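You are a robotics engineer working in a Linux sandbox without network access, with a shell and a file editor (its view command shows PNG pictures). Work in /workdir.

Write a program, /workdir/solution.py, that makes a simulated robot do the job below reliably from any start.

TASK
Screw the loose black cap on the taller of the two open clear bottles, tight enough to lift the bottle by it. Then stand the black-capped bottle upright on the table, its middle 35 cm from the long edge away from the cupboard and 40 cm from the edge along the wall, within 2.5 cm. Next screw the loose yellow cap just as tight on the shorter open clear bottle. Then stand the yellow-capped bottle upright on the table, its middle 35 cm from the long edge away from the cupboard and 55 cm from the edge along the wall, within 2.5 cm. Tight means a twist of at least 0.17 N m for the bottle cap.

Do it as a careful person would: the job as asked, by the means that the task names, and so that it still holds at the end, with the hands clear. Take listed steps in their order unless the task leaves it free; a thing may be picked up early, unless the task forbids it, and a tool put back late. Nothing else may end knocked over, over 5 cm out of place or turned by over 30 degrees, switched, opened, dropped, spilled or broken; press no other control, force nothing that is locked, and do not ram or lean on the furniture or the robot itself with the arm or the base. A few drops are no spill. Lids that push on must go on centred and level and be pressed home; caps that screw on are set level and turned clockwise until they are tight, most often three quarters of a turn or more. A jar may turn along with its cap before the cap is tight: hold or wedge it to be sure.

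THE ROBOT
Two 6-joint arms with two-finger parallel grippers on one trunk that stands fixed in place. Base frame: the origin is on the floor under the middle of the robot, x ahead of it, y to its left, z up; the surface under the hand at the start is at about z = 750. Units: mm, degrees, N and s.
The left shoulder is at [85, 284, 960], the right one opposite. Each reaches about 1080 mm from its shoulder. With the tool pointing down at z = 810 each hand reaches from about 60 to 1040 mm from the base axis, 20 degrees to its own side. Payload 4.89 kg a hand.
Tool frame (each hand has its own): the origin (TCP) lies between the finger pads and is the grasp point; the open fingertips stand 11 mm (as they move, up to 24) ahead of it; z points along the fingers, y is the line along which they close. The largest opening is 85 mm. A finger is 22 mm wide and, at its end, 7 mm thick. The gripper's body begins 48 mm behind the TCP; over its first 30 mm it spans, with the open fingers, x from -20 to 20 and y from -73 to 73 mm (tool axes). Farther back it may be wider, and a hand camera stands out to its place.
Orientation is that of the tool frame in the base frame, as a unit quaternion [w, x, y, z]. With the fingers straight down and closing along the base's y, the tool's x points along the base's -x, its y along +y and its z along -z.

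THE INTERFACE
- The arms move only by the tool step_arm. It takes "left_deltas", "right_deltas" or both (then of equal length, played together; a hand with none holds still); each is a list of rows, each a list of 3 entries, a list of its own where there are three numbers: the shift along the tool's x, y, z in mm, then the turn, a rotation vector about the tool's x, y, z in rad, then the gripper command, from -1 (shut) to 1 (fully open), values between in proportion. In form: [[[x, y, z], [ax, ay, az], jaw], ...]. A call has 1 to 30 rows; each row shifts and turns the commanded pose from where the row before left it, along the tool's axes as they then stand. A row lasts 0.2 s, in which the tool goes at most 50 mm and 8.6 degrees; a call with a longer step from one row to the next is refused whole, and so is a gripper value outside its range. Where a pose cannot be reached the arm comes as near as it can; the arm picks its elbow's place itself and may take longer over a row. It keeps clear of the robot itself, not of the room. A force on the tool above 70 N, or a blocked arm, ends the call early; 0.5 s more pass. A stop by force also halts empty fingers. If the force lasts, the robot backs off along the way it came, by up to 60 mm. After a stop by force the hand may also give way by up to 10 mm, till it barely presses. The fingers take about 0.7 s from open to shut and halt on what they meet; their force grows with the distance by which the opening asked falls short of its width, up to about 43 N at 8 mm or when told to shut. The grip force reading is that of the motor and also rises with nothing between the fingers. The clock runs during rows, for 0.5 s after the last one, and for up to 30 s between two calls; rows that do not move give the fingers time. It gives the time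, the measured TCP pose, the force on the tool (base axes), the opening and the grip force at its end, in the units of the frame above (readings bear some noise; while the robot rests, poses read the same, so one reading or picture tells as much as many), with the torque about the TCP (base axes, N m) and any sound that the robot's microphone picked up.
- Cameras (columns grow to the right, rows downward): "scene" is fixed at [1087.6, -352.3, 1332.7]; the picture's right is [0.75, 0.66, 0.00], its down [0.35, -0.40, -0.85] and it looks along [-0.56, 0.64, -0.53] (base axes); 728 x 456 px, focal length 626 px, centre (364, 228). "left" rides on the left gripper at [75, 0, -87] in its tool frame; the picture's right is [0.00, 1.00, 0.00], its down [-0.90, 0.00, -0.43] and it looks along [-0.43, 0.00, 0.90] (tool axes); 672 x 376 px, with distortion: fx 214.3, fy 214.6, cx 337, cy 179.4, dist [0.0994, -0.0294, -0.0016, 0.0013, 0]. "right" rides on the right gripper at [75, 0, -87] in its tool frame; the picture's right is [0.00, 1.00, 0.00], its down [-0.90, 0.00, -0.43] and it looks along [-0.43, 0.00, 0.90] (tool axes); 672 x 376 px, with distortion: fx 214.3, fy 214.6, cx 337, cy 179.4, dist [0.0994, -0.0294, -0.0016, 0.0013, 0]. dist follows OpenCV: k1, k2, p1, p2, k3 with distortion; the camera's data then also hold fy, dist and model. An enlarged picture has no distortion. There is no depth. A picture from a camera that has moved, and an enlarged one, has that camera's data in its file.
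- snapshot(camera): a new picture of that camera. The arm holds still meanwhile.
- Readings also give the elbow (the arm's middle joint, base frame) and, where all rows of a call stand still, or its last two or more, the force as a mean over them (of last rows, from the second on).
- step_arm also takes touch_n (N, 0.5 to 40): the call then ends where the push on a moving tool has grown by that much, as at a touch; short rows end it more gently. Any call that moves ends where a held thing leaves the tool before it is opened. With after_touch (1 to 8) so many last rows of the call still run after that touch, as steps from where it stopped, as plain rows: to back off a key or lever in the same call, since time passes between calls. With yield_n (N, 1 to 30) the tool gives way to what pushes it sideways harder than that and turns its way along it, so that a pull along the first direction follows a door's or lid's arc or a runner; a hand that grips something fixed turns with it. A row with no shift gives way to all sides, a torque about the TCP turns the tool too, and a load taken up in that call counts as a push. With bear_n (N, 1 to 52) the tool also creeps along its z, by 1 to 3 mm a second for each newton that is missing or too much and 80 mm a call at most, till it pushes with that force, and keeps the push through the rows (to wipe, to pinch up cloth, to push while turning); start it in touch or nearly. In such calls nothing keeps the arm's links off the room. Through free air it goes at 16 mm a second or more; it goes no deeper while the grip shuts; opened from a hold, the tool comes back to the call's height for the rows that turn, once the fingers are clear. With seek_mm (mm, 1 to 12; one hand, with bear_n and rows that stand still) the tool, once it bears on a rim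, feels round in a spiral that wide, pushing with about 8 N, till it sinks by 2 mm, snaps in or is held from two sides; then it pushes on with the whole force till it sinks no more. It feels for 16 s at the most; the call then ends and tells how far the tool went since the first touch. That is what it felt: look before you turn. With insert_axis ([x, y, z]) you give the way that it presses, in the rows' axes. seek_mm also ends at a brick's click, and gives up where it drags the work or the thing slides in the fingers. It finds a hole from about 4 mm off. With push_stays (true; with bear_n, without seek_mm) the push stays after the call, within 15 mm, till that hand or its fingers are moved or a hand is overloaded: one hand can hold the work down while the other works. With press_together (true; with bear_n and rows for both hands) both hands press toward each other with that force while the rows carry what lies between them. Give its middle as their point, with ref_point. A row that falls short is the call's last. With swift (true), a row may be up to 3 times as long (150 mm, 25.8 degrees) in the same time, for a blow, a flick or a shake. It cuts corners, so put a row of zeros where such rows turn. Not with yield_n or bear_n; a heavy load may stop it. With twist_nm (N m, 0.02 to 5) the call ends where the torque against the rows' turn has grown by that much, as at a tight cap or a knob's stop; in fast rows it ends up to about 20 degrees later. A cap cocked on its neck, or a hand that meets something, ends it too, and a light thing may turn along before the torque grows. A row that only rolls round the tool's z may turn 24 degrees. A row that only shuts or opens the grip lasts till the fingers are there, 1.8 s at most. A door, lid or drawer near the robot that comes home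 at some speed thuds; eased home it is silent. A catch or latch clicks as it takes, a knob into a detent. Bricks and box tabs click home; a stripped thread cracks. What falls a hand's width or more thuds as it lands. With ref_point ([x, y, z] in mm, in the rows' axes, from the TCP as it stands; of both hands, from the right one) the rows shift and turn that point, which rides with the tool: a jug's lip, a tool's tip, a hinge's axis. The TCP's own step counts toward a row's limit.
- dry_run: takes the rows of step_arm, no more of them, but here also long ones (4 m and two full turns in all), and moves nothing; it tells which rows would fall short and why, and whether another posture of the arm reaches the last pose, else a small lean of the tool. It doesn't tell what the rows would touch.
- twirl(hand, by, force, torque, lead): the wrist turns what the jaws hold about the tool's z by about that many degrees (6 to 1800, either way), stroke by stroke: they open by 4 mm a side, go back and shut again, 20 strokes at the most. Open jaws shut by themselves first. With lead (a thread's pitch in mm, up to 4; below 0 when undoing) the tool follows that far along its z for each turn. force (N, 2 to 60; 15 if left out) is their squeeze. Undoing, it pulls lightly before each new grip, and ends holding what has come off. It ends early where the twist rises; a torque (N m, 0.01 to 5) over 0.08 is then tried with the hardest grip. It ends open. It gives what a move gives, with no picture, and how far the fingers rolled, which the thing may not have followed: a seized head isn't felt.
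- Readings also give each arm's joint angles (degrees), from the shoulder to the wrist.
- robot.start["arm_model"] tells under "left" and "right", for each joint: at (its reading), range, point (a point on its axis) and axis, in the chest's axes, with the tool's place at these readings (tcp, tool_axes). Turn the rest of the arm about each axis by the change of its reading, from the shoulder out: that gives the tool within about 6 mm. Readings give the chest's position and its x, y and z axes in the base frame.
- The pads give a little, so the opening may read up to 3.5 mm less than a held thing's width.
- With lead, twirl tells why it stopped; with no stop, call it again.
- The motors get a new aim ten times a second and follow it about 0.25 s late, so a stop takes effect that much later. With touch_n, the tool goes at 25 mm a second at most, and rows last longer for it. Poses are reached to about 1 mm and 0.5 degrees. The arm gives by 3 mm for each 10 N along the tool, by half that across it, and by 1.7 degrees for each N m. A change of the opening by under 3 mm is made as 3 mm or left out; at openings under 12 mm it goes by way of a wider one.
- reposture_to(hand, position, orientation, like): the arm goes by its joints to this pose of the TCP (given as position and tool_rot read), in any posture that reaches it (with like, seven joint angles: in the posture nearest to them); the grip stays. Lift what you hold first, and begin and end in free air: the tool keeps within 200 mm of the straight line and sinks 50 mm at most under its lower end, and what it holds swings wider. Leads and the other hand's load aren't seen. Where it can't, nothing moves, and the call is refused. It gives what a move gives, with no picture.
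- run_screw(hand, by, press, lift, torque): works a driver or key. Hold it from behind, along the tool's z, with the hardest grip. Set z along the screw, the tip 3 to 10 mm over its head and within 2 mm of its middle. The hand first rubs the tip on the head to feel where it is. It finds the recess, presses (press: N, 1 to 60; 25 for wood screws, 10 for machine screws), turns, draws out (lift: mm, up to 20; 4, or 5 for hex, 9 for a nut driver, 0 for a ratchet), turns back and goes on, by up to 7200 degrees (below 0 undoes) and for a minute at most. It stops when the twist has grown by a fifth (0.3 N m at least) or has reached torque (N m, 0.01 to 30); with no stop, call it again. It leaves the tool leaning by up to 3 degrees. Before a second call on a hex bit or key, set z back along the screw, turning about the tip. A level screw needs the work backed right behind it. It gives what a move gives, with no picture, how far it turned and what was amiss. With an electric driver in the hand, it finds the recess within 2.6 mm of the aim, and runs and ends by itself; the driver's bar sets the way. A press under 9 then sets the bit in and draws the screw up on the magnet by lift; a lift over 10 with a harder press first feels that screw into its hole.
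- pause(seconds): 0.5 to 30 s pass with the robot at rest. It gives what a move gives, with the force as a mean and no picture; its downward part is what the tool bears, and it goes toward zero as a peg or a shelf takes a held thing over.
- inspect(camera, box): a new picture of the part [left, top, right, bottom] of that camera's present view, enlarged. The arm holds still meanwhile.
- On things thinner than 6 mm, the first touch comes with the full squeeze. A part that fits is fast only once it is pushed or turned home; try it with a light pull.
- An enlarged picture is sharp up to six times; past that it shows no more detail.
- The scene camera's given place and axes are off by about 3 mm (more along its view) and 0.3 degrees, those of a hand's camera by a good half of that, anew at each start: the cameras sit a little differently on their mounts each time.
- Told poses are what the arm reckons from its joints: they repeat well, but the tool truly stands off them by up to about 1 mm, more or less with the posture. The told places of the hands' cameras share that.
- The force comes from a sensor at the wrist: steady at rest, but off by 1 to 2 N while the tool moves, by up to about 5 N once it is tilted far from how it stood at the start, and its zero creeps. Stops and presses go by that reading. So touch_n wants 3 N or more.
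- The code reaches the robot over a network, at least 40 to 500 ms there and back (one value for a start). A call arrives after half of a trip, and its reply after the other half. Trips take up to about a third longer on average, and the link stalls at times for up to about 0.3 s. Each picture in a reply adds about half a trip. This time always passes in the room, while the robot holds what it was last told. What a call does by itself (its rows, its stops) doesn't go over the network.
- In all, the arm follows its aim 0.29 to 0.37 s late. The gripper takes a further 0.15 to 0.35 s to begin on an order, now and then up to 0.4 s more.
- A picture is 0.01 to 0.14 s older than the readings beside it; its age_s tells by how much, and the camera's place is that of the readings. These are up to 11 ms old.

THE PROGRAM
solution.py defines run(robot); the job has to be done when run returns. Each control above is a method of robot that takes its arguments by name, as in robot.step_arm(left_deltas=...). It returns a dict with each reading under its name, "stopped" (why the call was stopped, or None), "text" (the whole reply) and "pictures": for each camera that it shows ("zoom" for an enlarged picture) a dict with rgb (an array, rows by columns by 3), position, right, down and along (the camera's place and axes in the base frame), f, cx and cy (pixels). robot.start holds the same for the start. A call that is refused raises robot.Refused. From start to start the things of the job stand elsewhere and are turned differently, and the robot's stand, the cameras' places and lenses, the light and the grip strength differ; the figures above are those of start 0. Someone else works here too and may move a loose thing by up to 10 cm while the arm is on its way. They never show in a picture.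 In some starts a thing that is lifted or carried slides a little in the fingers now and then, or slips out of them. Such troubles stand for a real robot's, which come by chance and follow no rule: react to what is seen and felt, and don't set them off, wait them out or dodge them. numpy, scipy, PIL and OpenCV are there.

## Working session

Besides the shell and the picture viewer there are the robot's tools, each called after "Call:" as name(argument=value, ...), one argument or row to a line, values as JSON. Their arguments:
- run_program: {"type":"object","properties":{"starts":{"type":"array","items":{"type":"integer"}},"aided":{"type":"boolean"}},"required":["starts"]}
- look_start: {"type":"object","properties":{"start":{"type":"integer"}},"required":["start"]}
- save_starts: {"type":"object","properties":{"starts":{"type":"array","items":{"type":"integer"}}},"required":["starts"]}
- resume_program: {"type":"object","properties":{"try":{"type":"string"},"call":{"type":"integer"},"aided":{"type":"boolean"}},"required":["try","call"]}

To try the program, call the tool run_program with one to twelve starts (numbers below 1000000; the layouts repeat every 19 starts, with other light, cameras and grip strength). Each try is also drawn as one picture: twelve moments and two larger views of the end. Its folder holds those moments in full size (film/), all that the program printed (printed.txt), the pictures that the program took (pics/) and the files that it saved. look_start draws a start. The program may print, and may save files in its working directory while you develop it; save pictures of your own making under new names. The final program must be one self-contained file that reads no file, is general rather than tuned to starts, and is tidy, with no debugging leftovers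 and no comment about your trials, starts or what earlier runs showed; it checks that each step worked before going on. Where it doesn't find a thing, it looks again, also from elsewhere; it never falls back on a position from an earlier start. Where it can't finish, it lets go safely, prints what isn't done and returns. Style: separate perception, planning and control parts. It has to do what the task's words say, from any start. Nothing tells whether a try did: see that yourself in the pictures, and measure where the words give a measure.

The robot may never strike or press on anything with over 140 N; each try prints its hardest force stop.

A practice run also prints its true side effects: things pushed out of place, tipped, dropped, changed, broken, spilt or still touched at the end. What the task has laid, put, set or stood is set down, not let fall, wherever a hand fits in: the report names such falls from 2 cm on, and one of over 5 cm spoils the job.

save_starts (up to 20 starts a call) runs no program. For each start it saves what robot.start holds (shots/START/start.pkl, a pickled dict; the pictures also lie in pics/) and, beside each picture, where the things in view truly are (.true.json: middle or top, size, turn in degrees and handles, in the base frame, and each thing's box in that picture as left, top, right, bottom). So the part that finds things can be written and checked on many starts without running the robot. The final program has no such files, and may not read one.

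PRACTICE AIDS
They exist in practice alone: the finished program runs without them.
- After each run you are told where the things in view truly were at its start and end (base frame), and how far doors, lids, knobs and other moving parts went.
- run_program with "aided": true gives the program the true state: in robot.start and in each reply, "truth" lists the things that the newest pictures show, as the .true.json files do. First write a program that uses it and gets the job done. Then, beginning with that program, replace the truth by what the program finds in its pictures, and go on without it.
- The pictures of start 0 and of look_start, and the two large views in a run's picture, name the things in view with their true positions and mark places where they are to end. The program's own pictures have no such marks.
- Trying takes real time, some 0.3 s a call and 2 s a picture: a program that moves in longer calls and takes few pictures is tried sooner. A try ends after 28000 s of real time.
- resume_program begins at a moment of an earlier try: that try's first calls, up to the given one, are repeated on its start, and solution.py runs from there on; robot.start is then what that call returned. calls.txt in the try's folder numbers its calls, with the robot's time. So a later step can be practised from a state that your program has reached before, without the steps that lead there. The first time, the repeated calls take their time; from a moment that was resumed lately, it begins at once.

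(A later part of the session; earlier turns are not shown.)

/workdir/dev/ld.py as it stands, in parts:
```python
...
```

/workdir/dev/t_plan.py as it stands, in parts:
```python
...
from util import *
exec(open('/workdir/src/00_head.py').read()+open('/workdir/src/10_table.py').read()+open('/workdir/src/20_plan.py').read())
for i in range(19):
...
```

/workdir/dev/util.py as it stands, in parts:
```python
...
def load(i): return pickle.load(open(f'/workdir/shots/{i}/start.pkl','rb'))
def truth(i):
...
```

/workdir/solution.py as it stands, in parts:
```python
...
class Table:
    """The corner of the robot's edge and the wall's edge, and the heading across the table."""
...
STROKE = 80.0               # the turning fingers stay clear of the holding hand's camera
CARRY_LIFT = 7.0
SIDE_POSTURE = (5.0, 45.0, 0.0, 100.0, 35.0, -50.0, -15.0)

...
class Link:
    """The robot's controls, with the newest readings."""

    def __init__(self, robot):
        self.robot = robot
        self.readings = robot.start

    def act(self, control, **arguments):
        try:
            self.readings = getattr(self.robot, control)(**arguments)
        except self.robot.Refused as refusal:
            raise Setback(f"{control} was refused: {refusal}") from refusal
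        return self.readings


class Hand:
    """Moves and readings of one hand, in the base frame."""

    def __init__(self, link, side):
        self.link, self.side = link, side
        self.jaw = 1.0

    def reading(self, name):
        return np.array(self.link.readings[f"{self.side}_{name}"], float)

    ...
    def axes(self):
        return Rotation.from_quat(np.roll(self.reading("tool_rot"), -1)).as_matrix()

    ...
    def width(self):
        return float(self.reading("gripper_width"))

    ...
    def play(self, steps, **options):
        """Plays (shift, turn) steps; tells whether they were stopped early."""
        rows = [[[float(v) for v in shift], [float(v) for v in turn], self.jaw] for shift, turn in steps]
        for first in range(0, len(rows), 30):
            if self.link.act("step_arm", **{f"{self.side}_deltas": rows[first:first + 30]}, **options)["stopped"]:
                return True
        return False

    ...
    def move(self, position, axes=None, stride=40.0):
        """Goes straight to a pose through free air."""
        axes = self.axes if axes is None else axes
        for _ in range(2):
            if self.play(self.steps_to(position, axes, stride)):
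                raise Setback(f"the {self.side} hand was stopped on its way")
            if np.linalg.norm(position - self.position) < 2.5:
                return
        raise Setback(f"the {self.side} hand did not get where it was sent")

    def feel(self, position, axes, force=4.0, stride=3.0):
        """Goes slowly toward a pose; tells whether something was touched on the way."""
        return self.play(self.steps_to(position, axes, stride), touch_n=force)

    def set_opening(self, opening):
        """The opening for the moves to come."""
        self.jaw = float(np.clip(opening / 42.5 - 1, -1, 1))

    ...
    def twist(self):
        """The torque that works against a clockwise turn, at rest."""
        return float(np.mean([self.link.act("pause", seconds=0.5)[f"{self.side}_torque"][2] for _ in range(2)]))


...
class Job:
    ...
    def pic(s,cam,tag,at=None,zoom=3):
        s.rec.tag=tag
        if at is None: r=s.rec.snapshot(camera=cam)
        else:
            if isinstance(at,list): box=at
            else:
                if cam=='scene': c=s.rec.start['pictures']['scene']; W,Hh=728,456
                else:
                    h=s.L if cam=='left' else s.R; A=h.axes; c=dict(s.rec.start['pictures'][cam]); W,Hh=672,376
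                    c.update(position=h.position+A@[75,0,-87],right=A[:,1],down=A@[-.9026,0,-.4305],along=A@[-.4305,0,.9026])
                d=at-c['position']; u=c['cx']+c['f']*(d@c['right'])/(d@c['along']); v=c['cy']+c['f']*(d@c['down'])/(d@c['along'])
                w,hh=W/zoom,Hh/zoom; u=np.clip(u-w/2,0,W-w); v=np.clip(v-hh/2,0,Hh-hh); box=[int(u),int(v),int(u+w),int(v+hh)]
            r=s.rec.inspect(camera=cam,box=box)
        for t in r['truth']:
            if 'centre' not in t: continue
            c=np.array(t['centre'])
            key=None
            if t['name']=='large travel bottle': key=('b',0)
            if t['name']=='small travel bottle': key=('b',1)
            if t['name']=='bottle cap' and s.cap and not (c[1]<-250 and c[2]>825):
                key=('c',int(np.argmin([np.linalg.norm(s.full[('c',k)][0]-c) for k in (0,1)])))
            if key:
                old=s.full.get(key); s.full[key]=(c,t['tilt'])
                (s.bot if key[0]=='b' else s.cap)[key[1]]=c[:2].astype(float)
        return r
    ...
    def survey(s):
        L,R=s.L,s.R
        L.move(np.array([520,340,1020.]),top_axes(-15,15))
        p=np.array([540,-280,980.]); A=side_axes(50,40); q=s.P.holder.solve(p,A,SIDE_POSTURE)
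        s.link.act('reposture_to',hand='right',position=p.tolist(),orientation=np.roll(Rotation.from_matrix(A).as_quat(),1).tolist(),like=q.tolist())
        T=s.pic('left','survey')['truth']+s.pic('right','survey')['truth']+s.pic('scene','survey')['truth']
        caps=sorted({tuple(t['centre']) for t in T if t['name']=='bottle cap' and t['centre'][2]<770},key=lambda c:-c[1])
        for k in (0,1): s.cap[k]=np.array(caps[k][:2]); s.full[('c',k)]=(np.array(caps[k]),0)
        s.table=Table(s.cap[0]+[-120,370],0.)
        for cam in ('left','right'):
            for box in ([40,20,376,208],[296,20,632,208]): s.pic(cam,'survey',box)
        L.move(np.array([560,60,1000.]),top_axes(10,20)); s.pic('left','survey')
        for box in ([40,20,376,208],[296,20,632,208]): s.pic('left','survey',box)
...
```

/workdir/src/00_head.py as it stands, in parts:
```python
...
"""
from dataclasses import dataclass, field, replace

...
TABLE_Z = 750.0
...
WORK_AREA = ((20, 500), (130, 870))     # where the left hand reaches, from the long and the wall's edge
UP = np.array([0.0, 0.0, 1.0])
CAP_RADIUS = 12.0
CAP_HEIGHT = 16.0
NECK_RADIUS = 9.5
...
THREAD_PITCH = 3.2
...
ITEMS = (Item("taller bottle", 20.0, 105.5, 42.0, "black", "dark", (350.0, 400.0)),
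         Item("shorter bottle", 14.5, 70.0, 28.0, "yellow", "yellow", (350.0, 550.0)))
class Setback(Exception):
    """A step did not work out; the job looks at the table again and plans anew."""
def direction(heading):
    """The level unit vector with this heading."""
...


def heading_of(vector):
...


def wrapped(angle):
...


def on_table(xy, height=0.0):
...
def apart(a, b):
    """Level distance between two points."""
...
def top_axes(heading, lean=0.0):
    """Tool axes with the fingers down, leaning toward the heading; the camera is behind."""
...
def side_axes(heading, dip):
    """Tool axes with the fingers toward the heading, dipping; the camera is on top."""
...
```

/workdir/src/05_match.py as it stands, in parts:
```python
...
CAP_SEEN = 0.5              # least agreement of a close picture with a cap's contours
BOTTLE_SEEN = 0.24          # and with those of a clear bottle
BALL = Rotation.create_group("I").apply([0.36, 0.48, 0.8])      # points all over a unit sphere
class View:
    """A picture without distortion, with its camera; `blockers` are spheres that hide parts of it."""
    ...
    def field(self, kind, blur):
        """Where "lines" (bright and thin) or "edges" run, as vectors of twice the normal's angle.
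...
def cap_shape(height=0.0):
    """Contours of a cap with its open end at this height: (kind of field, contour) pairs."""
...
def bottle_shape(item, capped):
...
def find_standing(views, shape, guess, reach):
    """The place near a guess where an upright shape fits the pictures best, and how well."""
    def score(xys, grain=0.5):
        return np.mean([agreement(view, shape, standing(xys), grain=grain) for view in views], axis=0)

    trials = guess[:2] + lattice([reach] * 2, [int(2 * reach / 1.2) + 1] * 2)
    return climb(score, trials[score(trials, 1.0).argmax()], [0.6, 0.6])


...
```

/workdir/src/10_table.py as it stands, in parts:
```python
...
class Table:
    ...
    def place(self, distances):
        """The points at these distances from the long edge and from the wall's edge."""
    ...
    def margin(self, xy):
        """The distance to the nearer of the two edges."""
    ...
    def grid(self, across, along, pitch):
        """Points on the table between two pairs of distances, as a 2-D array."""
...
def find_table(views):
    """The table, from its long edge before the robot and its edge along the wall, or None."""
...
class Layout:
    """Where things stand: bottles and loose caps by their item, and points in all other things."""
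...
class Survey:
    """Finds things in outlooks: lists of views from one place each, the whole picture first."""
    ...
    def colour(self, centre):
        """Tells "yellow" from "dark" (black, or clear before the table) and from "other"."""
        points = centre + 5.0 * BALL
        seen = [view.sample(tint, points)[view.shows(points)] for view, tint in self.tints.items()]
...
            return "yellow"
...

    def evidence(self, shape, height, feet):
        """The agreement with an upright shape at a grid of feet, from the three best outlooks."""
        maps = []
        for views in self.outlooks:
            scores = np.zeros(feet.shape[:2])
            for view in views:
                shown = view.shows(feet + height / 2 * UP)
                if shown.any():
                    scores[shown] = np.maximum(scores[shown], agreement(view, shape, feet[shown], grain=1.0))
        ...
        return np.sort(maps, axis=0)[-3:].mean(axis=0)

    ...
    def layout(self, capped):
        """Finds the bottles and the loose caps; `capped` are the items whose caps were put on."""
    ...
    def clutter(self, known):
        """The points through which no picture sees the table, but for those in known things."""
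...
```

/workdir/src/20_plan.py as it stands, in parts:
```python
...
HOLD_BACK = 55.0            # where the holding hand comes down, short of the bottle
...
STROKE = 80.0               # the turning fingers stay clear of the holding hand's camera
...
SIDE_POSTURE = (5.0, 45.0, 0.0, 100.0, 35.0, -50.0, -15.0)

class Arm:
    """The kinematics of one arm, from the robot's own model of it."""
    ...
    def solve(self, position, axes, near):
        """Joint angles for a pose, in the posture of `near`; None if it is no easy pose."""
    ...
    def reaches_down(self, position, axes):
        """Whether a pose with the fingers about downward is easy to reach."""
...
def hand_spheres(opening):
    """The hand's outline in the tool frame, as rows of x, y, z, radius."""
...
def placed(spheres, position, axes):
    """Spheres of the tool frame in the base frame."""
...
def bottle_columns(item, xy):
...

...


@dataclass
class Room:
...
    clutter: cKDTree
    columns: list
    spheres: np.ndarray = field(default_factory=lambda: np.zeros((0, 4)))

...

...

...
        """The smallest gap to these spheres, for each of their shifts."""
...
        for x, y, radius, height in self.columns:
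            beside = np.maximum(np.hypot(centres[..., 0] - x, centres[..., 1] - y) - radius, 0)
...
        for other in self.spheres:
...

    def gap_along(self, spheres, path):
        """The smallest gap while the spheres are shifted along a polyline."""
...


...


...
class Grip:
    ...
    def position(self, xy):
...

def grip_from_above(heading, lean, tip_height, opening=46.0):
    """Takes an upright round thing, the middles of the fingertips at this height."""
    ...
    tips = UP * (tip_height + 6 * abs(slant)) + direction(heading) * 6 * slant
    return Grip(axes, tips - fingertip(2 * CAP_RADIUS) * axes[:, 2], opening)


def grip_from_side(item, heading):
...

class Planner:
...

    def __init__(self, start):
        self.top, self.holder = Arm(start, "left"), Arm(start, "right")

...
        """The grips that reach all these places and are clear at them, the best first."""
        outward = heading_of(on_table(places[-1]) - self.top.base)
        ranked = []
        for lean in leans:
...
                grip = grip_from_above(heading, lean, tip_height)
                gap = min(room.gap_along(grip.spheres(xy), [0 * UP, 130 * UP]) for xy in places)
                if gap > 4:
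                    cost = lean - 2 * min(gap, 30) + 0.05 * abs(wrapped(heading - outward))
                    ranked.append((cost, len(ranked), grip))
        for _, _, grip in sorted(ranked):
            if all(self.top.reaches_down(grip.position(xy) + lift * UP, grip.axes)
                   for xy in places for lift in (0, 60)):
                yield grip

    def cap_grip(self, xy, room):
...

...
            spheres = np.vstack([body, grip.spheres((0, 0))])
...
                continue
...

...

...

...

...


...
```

```bash
cd /workdir && python3 - <<'EOF'
s=open('src/10_table.py').read()
old=s[s.index('        red, green, blue = np.median(np.vstack(seen)'):s.index('    def evidence')]
new='''        red, green, blue = np.median(np.vstack(seen + [np.zeros(3)]), axis=0)
        if green - blue > 0.45 and abs(red - green) < 0.35:
            return "yellow"
        grey = abs(green - (red + blue) / 2) < 0.2 and blue - red < 0.68
        return "dark" if grey and green < 0.7 else "other"

'''
s=s.replace(old,new).replace(", 4, origin=0)",", 4)")
open('src/10_table.py','w').write(s)

s=open('src/20_plan.py').read()
old=s[s.index('@dataclass\nclass Room'):s.index('@dataclass\nclass Grip')]
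new='''def cap_columns(xy):
    return [(xy[0], xy[1], CAP_RADIUS, CAP_HEIGHT)]


@dataclass
class Room:
    """What a hand must keep off: clutter, columns on the table (x, y, radius, height) and spheres."""
    clutter: cKDTree
    columns: list
    spheres: np.ndarray = field(default_factory=lambda: np.zeros((0, 4)))

    @classmethod
    def of(cls, layout, but_bottle=None, but_cap=None):
        columns = [bottle_columns(item, xy) for item, xy in layout.bottles.items() if item != but_bottle]
        columns += [cap_columns(xy) for item, xy in layout.caps.items() if item != but_cap]
        return cls(layout.clutter, sum(columns, []))

    def plus(self, columns=(), spheres=np.zeros((0, 4))):
        return Room(self.clutter, self.columns + list(columns), np.vstack([self.spheres, spheres]))

    def gaps(self, spheres, shifts=np.zeros(3)):
        """The smallest gap to these spheres, for each of their shifts."""
        centres, radii = spheres[None, :, :3] + np.atleast_2d(shifts)[:, None], spheres[:, 3]
        distance = np.minimum(self.clutter.query(centres, distance_upper_bound=130)[0], 130) - 4
        for x, y, radius, height in self.columns:
            beside = np.maximum(np.hypot(centres[..., 0] - x, centres[..., 1] - y) - radius, 0)
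            distance = np.minimum(distance, np.hypot(beside, np.maximum(centres[..., 2] - TABLE_Z - height, 0)))
        for other in self.spheres:
            distance = np.minimum(distance, np.linalg.norm(centres - other[:3], axis=2) - other[3])
        return (distance - radii).min(1)

    def gap_along(self, spheres, path):
        """The smallest gap while the spheres are shifted along a polyline."""
        return float(self.gaps(spheres, spread(path)).min())


def spread(path):
    """Close points along a polyline."""
    return np.vstack([np.linspace(a, b, int(np.linalg.norm(b - a) / 12) + 2) for a, b in zip(path, path[1:])])


'''
s=s.replace("@dataclass\nclass Room","@@@",1) if False else s
s=s.replace(old,new)
old=s[s.index('class Planner:'):]
new='''class Planner:
    """Chooses grips, paths and the spots where bottles are put."""

    def __init__(self, start):
        self.top, self.holder = Arm(start, "left"), Arm(start, "right")

    def grips_from_above(self, places, tip_height, room, leans):
        """The grips that reach all these places and are clear at them, the best first."""
        outward = heading_of(on_table(places[-1]) - self.top.base)
        ranked = []
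        for lean in leans:
            for heading in range(-120, 121, 15):
                grip = grip_from_above(heading, lean, tip_height)
                gap = min(room.gap_along(grip.spheres(xy), [0 * UP, 130 * UP]) for xy in places)
                if gap > 4:
                    cost = lean - 2 * min(gap, 30) + 0.05 * abs(wrapped(heading - outward))
                    ranked.append((cost, len(ranked), grip))
        for _, _, grip in sorted(ranked):
            if all(self.top.reaches_down(grip.position(xy) + lift * UP, grip.axes)
                   for xy in places for lift in (0, 60)):
                yield grip

    def cap_grip(self, xy, room):
        return next(self.grips_from_above([xy], CAP_TIP_HEIGHT, room, (0,)), None)

    def carry(self, layout, item, origin, target):
        """A grip on the bottle's top and a path for its foot, low over the table; or None."""
        room = Room.of(layout, but_bottle=item)
        body = np.array([(*on_table((0, 0), z), item.radius + 2) for z in np.arange(CARRY_LIFT, item.height, 12)])
        ends = np.array([[*origin, 0.0], [*target, 0.0]])
        vias = sorted(layout.table.spots(40.0), key=lambda via: apart(via, origin) + apart(via, target))
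        paths = [ends] + [np.insert(ends, 1, [*via, 0.0], axis=0) for via in vias[:80]]
        for grip in self.grips_from_above([origin, target], item.height - 10.0, room, (0, 10, 20, 30)):
            spheres = np.vstack([body, grip.spheres((0, 0))])
            at_ends = room.gaps(spheres, ends)
            if at_ends.min() < 2:
                continue
            for path in paths:
                shifts = spread(path)
                wanted = (at_ends - 2 + 0.1 * np.linalg.norm(shifts[:, None] - ends, axis=2)).min(1).clip(max=22)
                if ((room.gaps(spheres, shifts) >= wanted).all()
                        and self.top.reaches_down(grip.position(path[1]), grip.axes)):
                    return grip, path[:, :2]
        return None

    def hold(self, layout, item, xy):
        """The heading from which a bottle at xy can be held and capped, or None."""
        room = Room.of(layout, but_bottle=item)
        outward = heading_of(on_table(xy) - self.holder.base)
        for heading in outward + np.array([10, 0, 20, -10, 30, -20]):
            grip = grip_from_side(item, heading)
            back = -HOLD_BACK * direction(heading)
            way_in = [back + HOLD_RISE * UP, back, 0 * UP]
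            turning = [grip_from_above(heading + side * STROKE / 2, 0, item.height - 10) for side in (-1, 0, 1)]
            if (room.gap_along(grip.spheres(xy), way_in) < 15
                    or any(self.holder.solve(grip.position(xy) + shift, grip.axes, SIDE_POSTURE) is None
                           for shift in way_in)
                    or any(room.gaps(turn.spheres(xy))[0] < 12
                           or not self.top.reaches_down(turn.position(xy) + 70 * UP, turn.axes) for turn in turning)):
                continue
            if item not in layout.caps:
                return float(heading)
            busy = Room.of(layout, item, item).plus(bottle_columns(item, xy), grip.spheres(xy))
            pick = self.cap_grip(layout.caps[item], busy)
            if pick and busy.gap_along(pick.spheres(layout.caps[item]), [0 * UP, 130 * UP]) > 15:
                return float(heading)
        return None

    def free_spots(self, layout, item):
        """Roomy spots off the bottles' final places to which a bottle can be carried, the nearest first."""
        room, xy = Room.of(layout, but_bottle=item), layout.bottles[item]
        foot = np.array([(*on_table((0, 0)), item.radius)])
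        for spot in sorted(layout.table.spots(30.0), key=lambda spot: apart(spot, xy)):
            if (apart(spot, xy) > 30 and layout.table.margin(spot) > 110
                    and all(apart(spot, layout.table.place(other.place)) > (50 if other == item else 100)
                            for other in ITEMS)
                    and room.gaps(foot, [*spot, 0])[0] > 50):
                yield spot

    def spot_to_cap(self, layout, item):
        """The nearest spot where the bottle can be held and capped, or None."""
        for spot in self.free_spots(layout, item):
            if (all(self.hold(layout, item, spot + 10 * direction(a)[:2]) is not None for a in (0, 120, 240))
                    and self.carry(layout, item, layout.bottles[item], spot)):
                return spot
        return None

    def spot_aside(self, layout, item):
        """The nearest spot where the bottle is out of the way, or None."""
        spots = self.free_spots(layout, item)
        return next((spot for spot in spots if self.carry(layout, item, layout.bottles[item], spot)), None)


def crossing_height(room, opening, start, end):
    """The lowest height at which a hand goes clear of all things between two (position, axes) poses."""
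    turn = Rotation.from_matrix(start[1].T @ end[1]).as_rotvec()
    sweep = np.vstack([placed(hand_spheres(opening), (start[0] + part * (end[0] - start[0])) * [1, 1, 0],
                              start[1] @ Rotation.from_rotvec(part * turn).as_matrix())
                       for part in np.linspace(0, 1, 16)])
    heights = np.arange(max(start[0][2], end[0][2], TABLE_Z + 160), TABLE_Z + 450, 20)
    return next((z for z in heights if room.gaps(sweep, z * UP)[0] > 18), heights[-1])


'''
s=s.replace(old,new)
s=s.replace('''STROKE = 80.0 ''','''HOLD_RISE = 150.0
STROKE = 80.0 ''').replace('''CARRY_LIFT = 7.0
''','''CARRY_LIFT = 10.0
CAP_TIP_HEIGHT = 3.0        # the fingertips end this far short of a cap's open end
''')
open('src/20_plan.py','w').write(s)
EOF
cat dev/t_plan.py
```

```text
import sys,time; sys.path.insert(0,'/workdir/dev')
from util import *
exec(open('/workdir/src/00_head.py').read()+open('/workdir/src/10_table.py').read()+open('/workdir/src/20_plan.py').read())
for i in range(19):
    s=load(i); T=truth(i); P=Planner(s)
    g=lambda n:[np.array(t['centre'][:2]) for t in T if t['name']==n and (n!='bottle cap' or t['centre'][2]<770)]
    caps=sorted(g('bottle cap'),key=lambda c:-c[1]); bots=[g('large travel bottle')[0],g('small travel bottle')[0]]
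    table=Table(caps[0]+[-120,370],0.)
    out=[]
    for k,item in enumerate(ITEMS):
        t0=time.time()
        room=Room(bottle_columns(ITEMS[1-k],bots[1-k])+([(*caps[1],12,16)] if k==0 else [])+[(*table.place((360,800)),23,35)])
        h=P.hold(item,bots[k],caps[k],room); xy=bots[k]
        if h is None:
            xy=P.work_spot(item,xy,caps[k],room,table); h=P.hold(item,xy,caps[k],room); out.append(f'{bots[k]}->{xy}')
        goal=table.place(item.place); c=P.carry(item,xy,goal,room,table); bots[k]=goal
        out.append('H %.0f carry lean %.0f head %.0f n%d t%.1f |'%(h,np.degrees(np.arccos(-c[0].axes[2,2])),heading_of(c[0].axes[:,1])-90,len(c[1]),time.time()-t0))
    print(i,*out)
```

```bash
cd /workdir && cat > src/30_ctrl.py <<'EOF'
# --------------------------------------------------------------------------------------
# Control
# --------------------------------------------------------------------------------------

STILL = (np.zeros(3), np.zeros(3))


class Link:
    """The robot's controls, with the newest readings."""

    def __init__(self, robot):
        self.robot = robot
        self.readings = robot.start

    def act(self, control, **arguments):
        try:
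            reply = getattr(self.robot, control)(**arguments)
        except self.robot.Refused as refusal:
            raise Setback(f"{control} was refused: {refusal}") from refusal
        self.readings = {**self.readings, **reply}
        return reply


class Hand:
    """Moves and readings of one hand, in the base frame."""

    def __init__(self, link, side):
        self.link, self.side = link, side
        self.jaw = 1.0

    def reading(self, name):
        return np.array(self.link.readings[f"{self.side}_{name}"], float)

    @property
    def position(self):
        return self.reading("position")

    @property
    def axes(self):
        return Rotation.from_quat(np.roll(self.reading("tool_rot"), -1)).as_matrix()

    @property
    def width(self):
        return float(self.reading("gripper_width"))

    def spheres(self):
        """The outline of the hand and the forearm."""
        forearm = np.linspace(self.position - 245 * self.axes[:, 2], self.reading("elbow"), 8)
        return np.vstack([placed(hand_spheres(self.width), self.position, self.axes), np.insert(forearm, 3, 66, 1)])

    def holds(self, radius):
        return self.jaw == -1 and -4.0 < self.width - 2 * radius < 2.5

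    def play(self, steps, **options):
        """Plays (shift, turn) steps; gives the reason if they were stopped early."""
        rows = [[[float(v) for v in shift], [float(v) for v in turn], self.jaw] for shift, turn in steps]
        for first in range(0, len(rows), 30):
            reply = self.link.act("step_arm", **{f"{self.side}_deltas": rows[first:first + 30]}, **options)
            if reply["stopped"]:
                return reply["stopped"]
        return None

    def steps_to(self, position, axes, stride):
        start, way = self.axes, position - self.position
        turn = Rotation.from_matrix(start.T @ axes).as_rotvec()
        count = int(max(np.linalg.norm(way) / stride, np.degrees(np.linalg.norm(turn)) / 8)) + 1
        return [((start @ Rotation.from_rotvec(turn * k / count).as_matrix()).T @ way / count, turn / count)
                for k in range(count)]

    def move(self, position, axes=None, stride=40.0):
        """Goes straight to a pose through free air."""
        axes = self.axes if axes is None else axes
        for _ in range(2):
            stop = self.play(self.steps_to(position, axes, stride))
            if stop:
                raise Setback(f"the {self.side} hand was stopped: {stop}")
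            if np.linalg.norm(position - self.position) < 2.5:
                return
        raise Setback(f"the {self.side} hand did not get where it was sent")

    def rise_to(self, height, stride=40.0):
        if self.position[2] < height - 3:
            self.move(np.r_[self.position[:2], height], stride=stride)

    def feel(self, position, axes, force=4.0, stride=3.0):
        """Goes slowly toward a pose; tells whether something was touched on the way."""
        return bool(self.play(self.steps_to(position, axes, stride), touch_n=force))

    def reposture(self, position, axes, angles):
        """Goes by the joints to a pose, in the posture nearest to these angles."""
        orientation = np.roll(Rotation.from_matrix(axes).as_quat(), 1)
        self.link.act("reposture_to", hand=self.side, position=position.tolist(),
                      orientation=orientation.tolist(), like=angles.tolist())

    def set_opening(self, opening):
        """The opening for the moves to come."""
        self.jaw = float(np.clip(opening / 42.5 - 1, -1, 1))

    def open_to(self, opening):
        self.set_opening(opening)
        self.play([STILL])

    def grasp(self, radius, name):
        self.open_to(0.0)
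        if not self.holds(radius):
            raise Setback(f"the {self.side} hand did not get the {name}: it shut to {self.width:.0f} mm")

    def twist(self):
        """The torque that works against a clockwise turn, at rest."""
        return float(np.mean([self.link.act("pause", seconds=0.5)[f"{self.side}_torque"][2] for _ in range(2)]))


class Camera:
    """Takes views; `carrier` is the hand that it rides on, if any."""

    def __init__(self, link, name, hands, carrier=None):
        self.link, self.name, self.hands, self.carrier = link, name, hands, carrier
        self.correction = np.zeros(3)
        self.first = self.developed(link.readings["pictures"][name])
        position, axes = self.frame()
        self.mount = axes.T @ (self.first.position - position), axes.T @ self.first.axes

    def frame(self):
        return (self.carrier.position, self.carrier.axes) if self.carrier else (np.zeros(3), np.eye(3))

    def developed(self, picture):
        return View(picture, self.correction, np.vstack([hand.spheres() for hand in self.hands]))

    def whole(self):
        return self.developed(self.link.act("snapshot", camera=self.name)["pictures"][self.name])

    def close_up(self, points):
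        """An enlarged view of the part of the picture that shows these points."""
        position, axes = self.frame()
        local = (points.reshape(-1, 3) - position - axes @ self.mount[0]) @ axes @ self.mount[1]
        size = np.array(self.first.rgb.shape[1::-1])
        pixels = (local[:, :2] / np.maximum(local[:, 2:], 1.0) * self.first.focal + self.first.centre).clip(0, size)
        extent = size * np.clip((np.ptp(pixels, axis=0) / size).max(), 1 / 6, 0.9)
        corner = ((pixels.min(0) + pixels.max(0) - extent) / 2).clip(0, size - extent)
        box = [int(value) for value in (*corner, *(corner + extent))]
        return self.developed(self.link.act("inspect", camera=self.name, box=box)["pictures"]["zoom"])

    def view_of(self, foot, radius, height):
        """An enlarged view of an upright column."""
        return self.close_up(foot + radius * BALL[:, None] * [1, 1, 0.2] + np.array([[0], [height]]) * UP)

    def outlook(self, table):
        """The whole picture and enlarged views of the two halves of the work area."""
        across, (first, last) = WORK_AREA
        halves = (first, (first + last) / 2 + 30), ((first + last) / 2 - 30, last)
        return [self.whole()] + [self.close_up(table.grid(across, half, 40) + 40 * UP) for half in halves]


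EOF
cat > src/40_job.py <<'EOF'
ATTEMPTS = 14
PLACE_TOLERANCE = 14.0
SNUG_TWIST = 0.15           # ends the free run of a cap
TIGHT_TWIST = 0.33
LEAST_TURN, MOST_TURN = 200.0, 900.0
PARKING = (np.array([540.0, -280.0, 980.0]), side_axes(50, 32))
LOOKOUTS = [(np.array(position, float), top_axes(heading, lean)) for position, heading, lean in (
    ((600, 330, 1130), -15, 15), ((760, 0, 1130), 0, 10),
    ((660, 380, 1060), -45, 20), ((600, 20, 1060), 20, 20),
    ((800, 280, 1100), 0, 0), ((700, -40, 1080), 50, 15))]


class Job:
    """Does the steps in their order; after a setback it looks anew and goes on from what it sees."""

    def __init__(self, robot):
        self.link = Link(robot)
        hands = self.top, self.holder = Hand(self.link, "left"), Hand(self.link, "right")
        self.top_camera = Camera(self.link, "left", hands, self.top)
        self.holder_camera = Camera(self.link, "right", hands, self.holder)
        self.scene_camera = Camera(self.link, "scene", hands)
        self.planner = Planner(robot.start)
        self.table = self.layout = None
        self.attempt = 0
        self.holder_turned = False
        self.turned = {}        # how far each cap that sits on its neck has been turned
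        self.tight = set()
        self.placed = set()

    def run(self):
        """Gives the steps that are not done."""
        for self.attempt in range(ATTEMPTS):
            try:
                self.clear_hands()
                self.survey()
                if len(self.placed) == len(ITEMS):
                    return []
                for item in ITEMS:
                    if item not in self.tight:
                        self.screw_on(item)
                    if item not in self.placed:
                        self.stand(item)
            except Setback as setback:
                print(f"Looking again: {setback}.")
        with suppress(Setback):
            self.clear_hands()
        return ([f"screwing the {item.colour} cap on the {item.name}" for item in ITEMS if item not in self.tight]
                + [f"standing the {item.name} at its place" for item in ITEMS if item not in self.placed])

    # Looking

    def survey(self):
        """Looks over the table with all cameras, each time from other places."""
        first = 2 * self.attempt % len(LOOKOUTS)
        self.top.move(*LOOKOUTS[first])
        self.park_holder()
        cameras = self.top_camera, self.holder_camera, self.scene_camera
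        self.table = self.table or find_table([view for camera in cameras for view in (camera.first, camera.whole())])
        if not self.table:
            raise Setback("the table's edges were not found")
        outlooks = [camera.outlook(self.table) for camera in cameras]
        self.top.move(*LOOKOUTS[first + 1])
        outlooks.append(self.top_camera.outlook(self.table))
        self.layout = Survey(outlooks, self.table).layout(self.turned)
        self.placed = {item for item, xy in self.layout.bottles.items()
                       if item in self.tight and apart(xy, self.table.place(item.place)) < PLACE_TOLERANCE}
        for item in ITEMS:
            if item not in self.layout.bottles:
                raise Setback(f"the {item.name} was not found")
        if self.layout.caps and not self.top_camera.correction.any():
            self.calibrate(list(self.layout.caps.values())[-1 - self.attempt % len(self.layout.caps)])

    def calibrate(self, cap):
        """Finds how the left camera sits on its mount, by looking at a cap from several sides."""
        views = []
        for heading, beyond in ((-80, 0), (0, -60), (0, 90), (80, 0)):
            self.travel(on_table(cap, 165) + beyond * direction(heading), top_axes(heading))
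            views.append(self.top_camera.view_of(on_table(cap), 32, CAP_HEIGHT))
        correction = camera_correction(views, cap_shape(), cap)
        if correction is None:
            raise Setback("a cap was not seen at one place from all sides")
        self.top_camera.correction = correction

    def see_cap(self, item):
        """Renews a loose cap's place from a close view."""
        view = self.top_camera.view_of(on_table(self.layout.caps[item]), 32, CAP_HEIGHT)
        xy, score = find_standing([view], cap_shape(), self.layout.caps[item], 14.0)
        if score < CAP_SEEN:
            raise Setback(f"the {item.colour} cap is no longer where it was")
        self.layout.caps[item] = xy
        return xy

    def see_bottle(self, item, camera):
        """Renews a bottle's place from a close view."""
        view = camera.view_of(on_table(self.layout.bottles[item]), item.radius + 16, item.height)
        xy, score = find_standing([view], bottle_shape(item, item in self.turned), self.layout.bottles[item], 12.0)
        if score < BOTTLE_SEEN:
            raise Setback(f"the {item.name} no longer stands where it was")
        self.layout.bottles[item] = xy
        return xy

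    def see_neck(self, item, heading):
        """The middle of a held bottle's rim, from two sides."""
        xy, views = self.layout.bottles[item], []
        for side in (-1, 1):
            self.travel(on_table(xy, item.height + 65), top_axes(heading + side * STROKE / 2))
            views.append(self.top_camera.view_of(on_table(xy), item.radius + 6, item.height))
        xy, score = find_standing(views, bottle_shape(item, item in self.turned), xy, 8.0)
        if score < BOTTLE_SEEN:
            raise Setback(f"the neck of the {item.name} was not seen")
        self.layout.bottles[item] = xy
        return on_table(xy, item.height)

    def see_held_cap(self, depth):
        """Where the cap seems to sit in the fingers, in the tool frame; its open end is `depth` ahead."""
        foot = self.top.position - depth * UP
        view = self.top_camera.view_of(foot, 22, CAP_HEIGHT)
        xy, score = find_standing([view], cap_shape(foot[2] - TABLE_Z), foot, 6.0)
        if score < HELD_CAP_SEEN:
            raise Setback("the cap does not sit level in the fingers")
        return self.top.axes.T @ np.r_[xy - foot[:2], 0.0]

    # Getting about

    def room(self, **left_out):
        return Room.of(self.layout, **left_out).plus(spheres=self.holder.spheres())

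    def travel(self, position, axes):
        """Takes the left hand up, across and down to a pose."""
        top = self.top
        height = crossing_height(self.room(), top.width, (top.position, top.axes), (position, axes))
        top.rise_to(height)
        top.move(np.r_[position[:2], height], axes)
        if height > position[2] + 0.5:
            top.move(position, axes, stride=25)

    def make_way(self):
        """Takes the left hand above where the right one moves."""
        self.top.rise_to(TABLE_Z + 260)
        self.top.move(*LOOKOUTS[0])

    def park_holder(self):
        if self.holder_turned:
            self.holder.move(*PARKING)
        else:
            self.holder.reposture(*PARKING, self.planner.holder.solve(*PARKING, SIDE_POSTURE))
            self.holder_turned = True

    def clear_hands(self):
        """Opens both hands and lifts them off the things."""
        top, holder = self.top, self.holder
        if top.position[2] < TABLE_Z + 240:
            top.open_to(max(top.width, TOP_OPENING))
            top.move(top.position + 50 * UP, stride=12)
            top.rise_to(TABLE_Z + 260)
        if holder.position[2] < TABLE_Z + 170:
            self.make_way()
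            if holder.jaw == -1:
                holder.open_to(holder.width + 8)
                holder.open_to(holder.width + 24)
                holder.move(holder.position - HOLD_BACK * direction(heading_of(holder.axes[:, 2])), stride=12)
            holder.rise_to(TABLE_Z + 200)
            self.park_holder()
        top.set_opening(85.0)

    def set_down(self, position, axes):
        """Lowers what the left hand holds until it stands, about at this pose, and lets it go."""
        self.top.feel(position - 6 * UP, axes, force=3.5, stride=1.5)
        self.top.open_to(self.top.width + 8)
        self.top.open_to(TOP_OPENING)

    # Standing a bottle

    def stand(self, item):
        goal = self.table.place(item.place)
        for other in ITEMS:
            if other != item and apart(self.layout.bottles[other], goal) < 70:
                self.carry(other, self.planner.spot_aside(self.layout, other))
        self.carry(item, goal)
        self.placed.add(item)
        print(f"The {item.name} stands at its place.")

    def plan_carry(self, item, target):
        plan = target is not None and self.planner.carry(self.layout, item, self.layout.bottles[item], target)
        if not plan:
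            raise Setback(f"no free way was found for the {item.name}")
        return plan

    def carry(self, item, target):
        """Lifts a bottle by its cap or its neck and stands it at a spot."""
        top, radius = self.top, CAP_RADIUS if item in self.turned else NECK_RADIUS
        grip, path = self.plan_carry(item, target)
        top.set_opening(grip.opening)
        self.travel(grip.position(path[0]) + 100 * UP, grip.axes)
        top.move(grip.position(self.see_bottle(item, self.top_camera)) + 35 * UP, grip.axes, stride=20)
        origin = self.see_bottle(item, self.top_camera)
        if top.feel(grip.position(origin), grip.axes):
            raise Setback(f"the fingers met the {item.name} too early")
        top.grasp(radius, item.name)
        try:
            top.move(grip.position(origin) + CARRY_LIFT * UP, grip.axes, stride=3)
            for xy in path[1:]:
                top.move(grip.position(xy) + CARRY_LIFT * UP, grip.axes, stride=14)
            if not top.holds(radius):
                raise Setback(f"the {item.name} slipped from the fingers")
        finally:
            if top.width > NECK_RADIUS:
                self.set_down(np.r_[top.position[:2], grip.position(target)[2]], grip.axes)
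        top.move(top.position + 50 * UP, stride=12)
        self.layout.bottles[item] = target
        if apart(self.see_bottle(item, self.top_camera), target) > 7:
            raise Setback(f"the {item.name} stands off its spot")

    # Screwing a cap on

    def screw_on(self, item):
        if item not in self.turned and item not in self.layout.caps:
            raise Setback(f"the {item.colour} cap was not found")
        heading = self.planner.hold(self.layout, item, self.layout.bottles[item])
        if heading is None:
            self.carry(item, self.planner.spot_to_cap(self.layout, item))
            heading = self.planner.hold(self.layout, item, self.layout.bottles[item])
        if heading is None:
            raise Setback(f"there is no room to hold the {item.name}")
        self.take_hold(item, heading)
        rim, axes = self.see_neck(item, heading), top_axes(heading + STROKE / 2)
        if item in self.turned:
            self.take_seated_cap(item, rim, axes)
        else:
            self.put_cap_on(item, rim, axes)
        self.turn_tight(item, axes)
        self.clear_hands()
        print(f"The {item.colour} cap is tight.")

    def take_hold(self, item, heading):
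        """Holds a bottle from the side with the right hand."""
        holder, grip, back = self.holder, grip_from_side(item, heading), -HOLD_BACK * direction(heading)
        self.make_way()
        holder.set_opening(grip.opening)
        holder.move(grip.position(self.layout.bottles[item]) + back + HOLD_RISE * UP, grip.axes)
        before = grip.position(self.see_bottle(item, self.holder_camera)) + back
        holder.move(before + 20 * UP, grip.axes, stride=25)
        holder.move(before, grip.axes, stride=8)
        if holder.feel(grip.position(self.see_bottle(item, self.holder_camera)), grip.axes, force=6, stride=5):
            holder.move(before, grip.axes, stride=8)
            raise Setback(f"the right hand met something at the {item.name}")
        holder.grasp(item.radius, item.name)

    def put_cap_on(self, item, rim, axes):
        """Fetches a cap and sets it level on the neck; puts it back if that fails."""
        top, pick = self.top, self.planner.cap_grip(self.layout.caps[item], self.room(but_cap=item))
        if pick is None:
            raise Setback(f"there is no room to take the {item.colour} cap")
        top.set_opening(pick.opening)
        self.travel(pick.position(self.layout.caps[item]) + 120 * UP, pick.axes)
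        top.move(pick.position(self.see_cap(item)) + 28 * UP, pick.axes, stride=25)
        origin = pick.position(self.see_cap(item))
        if top.feel(origin, pick.axes):
            raise Setback(f"the fingers met the {item.colour} cap too early")
        top.grasp(CAP_RADIUS, f"{item.colour} cap")
        depth = top.position[2] - TABLE_Z
        offset = self.see_held_cap(depth)
        del self.layout.caps[item]
        try:
            top.move(top.position + 15 * UP, pick.axes, stride=5)
            self.seat_cap(rim + depth * UP - axes @ offset, axes, depth, offset)
        except Setback:
            if top.holds(CAP_RADIUS):
                top.rise_to(rim[2] + depth + 25, stride=6)
                self.travel(origin + 12 * UP, pick.axes)
                self.set_down(origin, pick.axes)
            raise
        self.turned[item] = 0.0

    def seat_cap(self, on_rim, axes, depth, offset):
        """Lowers the held cap over the neck; `on_rim` is the TCP's place when it is level with the rim."""
        top = self.top
        self.travel(on_rim + 30 * UP, axes)
        top.move(on_rim + 6 * UP, axes, stride=8)
        if not top.holds(CAP_RADIUS) or np.linalg.norm(self.see_held_cap(depth) - offset) > 1.0:
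            raise Setback("the cap has slid in the fingers")
        top.feel(on_rim - 14 * UP, axes, stride=2)
        if on_rim[2] - top.position[2] < 6:
            top.play([STILL] * 3, bear_n=6, seek_mm=4)
        if not (top.holds(CAP_RADIUS) and 6 < on_rim[2] - top.position[2] < 13):
            raise Setback("the cap did not sink onto the neck")

    def take_seated_cap(self, item, rim, axes):
        grip = grip_from_above(0, 0, item.height - 6.0)
        self.top.set_opening(grip.opening)
        self.top.move(grip.position(rim) + 25 * UP, axes, stride=12)
        if self.top.feel(grip.position(rim), axes):
            raise Setback(f"the fingers met the {item.colour} cap too early")
        self.top.grasp(CAP_RADIUS, f"{item.colour} cap")

    def turn_tight(self, item, axes):
        """Turns the held cap clockwise, stroke by stroke, until it is tight."""
        top, seat, snug = self.top, self.top.position, False
        while self.turned[item] < MOST_TURN:
            if not self.holder.holds(item.radius):
                raise Setback(f"the {item.name} is no longer held")
            start, zero = heading_of(top.axes[:, 1]), top.twist()
            tight = snug and self.press_home(zero)
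            snug = not snug and self.run_down(zero)
            self.turned[item] += wrapped(start - heading_of(top.axes[:, 1]))
            top.open_to(2 * CAP_RADIUS + 8)
            if tight:
                self.tight.add(item)
                return
            top.move(seat, axes)
            top.grasp(CAP_RADIUS, f"{item.colour} cap")
        self.turned[item] = 0.0
        raise Setback(f"the {item.colour} cap does not get tight")

    def run_down(self, zero):
        """One quick stroke; tells whether the cap began to resist."""
        step = UP * (THREAD_PITCH * 4 / 360 + 0.03), UP * np.radians(4)
        stopped = self.top.play([step] * int(STROKE / 4), twist_nm=SNUG_TWIST)
        return bool(stopped) or self.top.twist() - zero > 0.1

    def press_home(self, zero):
        """One slow stroke, with the twist read at rest; tells whether the cap got tight."""
        twists = []
        for _ in range(int(STROKE / 3)):
            self.top.play([(0 * UP, UP * np.radians(2))])
            twists.append(self.top.twist() - zero)
            if twists[-1] > TIGHT_TWIST:
                return True
        return np.median(twists[-8:]) > 0.22


def run(robot):
    undone = Job(robot).run()
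    print("Not done: " + "; ".join(undone) + "." if undone else "The job is done.")
EOF
sed -i 's/^from dataclasses import dataclass, field, replace/from contextlib import suppress\nfrom dataclasses import dataclass, field/' src/00_head.py
sed -i 's/^BOTTLE_SEEN = 0.24 /HELD_CAP_SEEN = 0.35        # with those of a cap between the fingers\nBOTTLE_SEEN = 0.24 /' src/05_match.py
sed -i 's/tip_height, opening=46.0):/tip_height):/; s/\* axes\[:, 2\], opening)/* axes[:, 2], TOP_OPENING)/; s/^CARRY_LIFT = 10.0/TOP_OPENING = 46.0\nCARRY_LIFT = 10.0/' src/20_plan.py
cat > dev/rec.py <<'EOF'


# ---- practice recorder (not part of the final program) ----
import pickle,builtins,sys,traceback
LOG=[]
def print(*a): LOG.append(' '.join(str(x) for x in a))
np.set_printoptions(precision=1,suppress=True)
def _where():
    f=sys._getframe(2); names=[]
    while f:
        if 'self' in f.f_locals and isinstance(f.f_locals['self'],Job): names.append(f.f_code.co_name)
        f=f.f_back
    return '<'.join(n for n in names if n not in('run',))
class Rec:
    def __init__(s,robot):
        s.robot=robot; s.Refused=robot.Refused; s.start=robot.start; s.meta=[]; s.n=0; s.last=robot.start; s.truth=None; s.calls=[]
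    def __getattr__(s,name):
        def f(**k):
            s.n+=1; w=_where(); r=getattr(s.robot,name)(**k)
            if 'left_position' in r:
                s.last=r
                ex=[l for l in r['text'].split('\n') if not l.startswith(('left_','right_','chest','time_s','left joints','right joints')) and 'as much as was asked' not in l and 'amount asked' not in l]
                if ex: print('  !',s.n,r['time_s'],w,name,ex,r['left_position'],r['left_gripper_width'],r['right_gripper_width'])
                s.calls.append((s.n,w,name,{a:b for a,b in k.items() if 'deltas' not in a},{a:b for a,b in r.items() if a.startswith(('left','right','time','stopped'))}))
            if r.get('truth'): s.truth=r['truth']
            for c,p in r.get('pictures',{}).items():
                s.meta.append(dict(n=s.n,tag=w,camera=k.get('camera'),kind=c,cam={a:b for a,b in p.items() if a!='rgb'},truth=r.get('truth'),read={a:b for a,b in s.last.items() if a.startswith(('left','right','time'))}))
            return r
        return f
REC=None
def _near(xy,names=None):
    c=[t for t in (REC.truth or []) if 'centre' in t and (t['name'] in names if names else True)]
    if not c: return ''
    t=min(c,key=lambda t:apart(t['centre'],xy)); return 'err %s z %s tilt %s'%(np.array(xy[:2])-t['centre'][:2],t['centre'][2],t.get('tilt'))
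_fs=find_standing
def find_standing(views,shape,guess,reach):
    xy,sc=_fs(views,shape,guess,reach); cap=shape[0][0]=='edges'
    print('  ',REC.n,_where.__call__() if False else (lambda:_where())(),'%.2f'%sc,xy,'moved',xy-guess[:2],_near(xy,['bottle cap'] if cap else ['large travel bottle','small travel bottle']))
    return xy,sc
_cc=camera_correction
def camera_correction(*a):
    r=_cc(*a); print('  correction',r); return r
_lay=Survey.layout
def _layout(self,capped):
    L=_lay(self,capped); print('  ',REC.n,'layout t',REC.last['time_s'],L.table.corner,round(L.table.heading,2),{k.colour:v for k,v in L.bottles.items()},{k.colour:v for k,v in L.caps.items()},L.clutter.n); return L
Survey.layout=_layout
def _wrap(name,after):
    g=getattr(Job,name)
    def h(self,*a,**k):
        r=g(self,*a,**k); print('  ',REC.n,name,after(self,r,*a)); return r
    setattr(Job,name,h)
_wrap('seat_cap',lambda s,r,on_rim,*a:s.top.position-on_rim)
_wrap('see_held_cap',lambda s,r,*a:r)
_wrap('run_down',lambda s,r,z:(r,round(s.top.reading('torque')[2]-z,2),s.top.reading('wrist_force')))
_wrap('press_home',lambda s,r,z:(r,round(s.top.reading('torque')[2]-z,2),s.top.reading('wrist_force')))
_wrap('turn_tight',lambda s,r,item,*a:round(s.turned[item]))
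_run=run
def run(robot):
    global REC
    REC=Rec(robot)
    try: _run(REC)
    except Exception: print('CRASH',traceback.format_exc())
    finally:
        open('log.txt','w').write('\n'.join(LOG)+'\n'); builtins.print([l[:110] for l in LOG if l.startswith(('Looking','Not done','The job','CRASH'))][-6:],REC.last['time_s'])
        pickle.dump(REC.meta,open('meta.pkl','wb')); pickle.dump(REC.calls,open('calls.pkl','wb'))
EOF
cat > mk.sh <<'EOF'
#!/bin/sh
cd /workdir; cat src/*.py > solution.py; [ -n "$1" ] && cat "$@" >> solution.py; python3 -m py_compile solution.py && wc -l solution.py
EOF
chmod +x mk.sh; ./mk.sh dev/rec.py
cat > dev/t_plan.py <<'EOF'
from ld import *
exec(open('/workdir/src/40_job.py').read().split('class Job')[0])
for i in range(19):
    s=load(i); T=truth(i); P=Planner(s)
    if i==0: print([P.top.reaches_down(*l) for l in LOOKOUTS],P.holder.solve(*PARKING,SIDE_POSTURE))
    g=lambda n:[np.array(t['centre'][:2]) for t in T if t['name']==n and (n!='bottle cap' or t['centre'][2]<770)]
    caps=sorted(g('bottle cap'),key=lambda c:-c[1]); bots=[g('large travel bottle')[0],g('small travel bottle')[0]]
    table=Table(caps[0]+[-120,370],0.)
    jar=np.array([on_table(table.place((360+a,800+b)),z) for a in range(-30,31,10) for b in range(-30,31,10) for z in range(8,60,10)])
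    L=Layout(table,dict(zip(ITEMS,bots)),dict(zip(ITEMS,caps)),cKDTree(jar))
    out=[]
    for k,item in enumerate(ITEMS):
        t0=time.time(); xy=L.bottles[item]
        h=P.hold(L,item,xy)
        if h is None:
            xy=P.spot_to_cap(L,item); out.append(f'{bots[k]}->{xy}'); L.bottles[item]=xy; h=P.hold(L,item,xy)
        del L.caps[item]
        goal=table.place(item.place); c=P.carry(L,item,xy,goal); L.bottles[item]=goal
        out.append('H %.0f carry lean %.0f head %.0f n%d t%.1f |'%(h,np.degrees(np.arccos(-c[0].axes[2,2])),heading_of(c[0].axes[:,1])-90,len(c[1]),time.time()-t0))
    print(i,*out)
EOF
cd dev && python3 t_plan.py
```

```text
1250 solution.py
[True, True, True, True, True, True] [-25.46  13.05   0.   112.61 -32.46 -34.83 -63.91]
0 [853. 219.]->[800. 240.] H 52 carry lean 0 head -15 n2 t0.3 | H 43 carry lean 0 head -15 n2 t0.1 |
1 H 51 carry lean 0 head -15 n2 t0.1 | H 37 carry lean 0 head -30 n2 t0.1 |
2 [694. 219.]->[710. 180.] H 73 carry lean 0 head -15 n2 t0.2 | H 41 carry lean 0 head -15 n2 t0.1 |
3 [701. 175.]->[740. 160.] H 30 carry lean 0 head -15 n2 t0.4 | [829. -73.]->[770. -80.] H 36 carry lean 10 head -30 n2 t0.4 |
4 [883. 234.]->[820. 180.] H 48 carry lean 10 head -15 n2 t0.5 | [877.  51.]->[850.  90.] H 43 carry lean 10 head -15 n2 t0.4 |
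5 H 63 carry lean 0 head -15 n2 t0.1 | H 38 carry lean 0 head -30 n2 t0.1 |
6 H 71 carry lean 0 head -15 n2 t0.1 | H 39 carry lean 10 head -30 n2 t0.1 |
7 H 59 carry lean 0 head -15 n2 t0.1 | H 39 carry lean 10 head -30 n2 t0.1 |
8 H 57 carry lean 10 head -15 n2 t0.1 | [789. -89.]->[760. -80.] H 36 carry lean 20 head -30 n2 t0.4 |
9 H 50 carry lean 0 head -15 n2 t0.1 | H 38 carry lean 0 head -15 n2 t0.1 |Traceback (most recent call last):
  File "/workdir/dev/t_plan.py", line 19, in <module>
    out.append('H %.0f carry lean %.0f head %.0f n%d t%.1f |'%(h,np.degrees(np.arccos(-c[0].axes[2,2])),heading_of(c[0].axes[:,1])-90,len(c[1]),time.time()-t0))
               ~~~~~~~~~~~~~~~~~~~~~~~~~~~~~~~~~~~~~~~~~~~~~~^~~~~~~~~~~~~~~~~~~~~~~~~~~~~~~~~~~~~~~~~~~~~~~~~~~~~~~~~~~~~~~~~~~~~~~~~~~~~~~~~~~~~~~~~~~~~~~~~~
TypeError: must be real number, not NoneType
```

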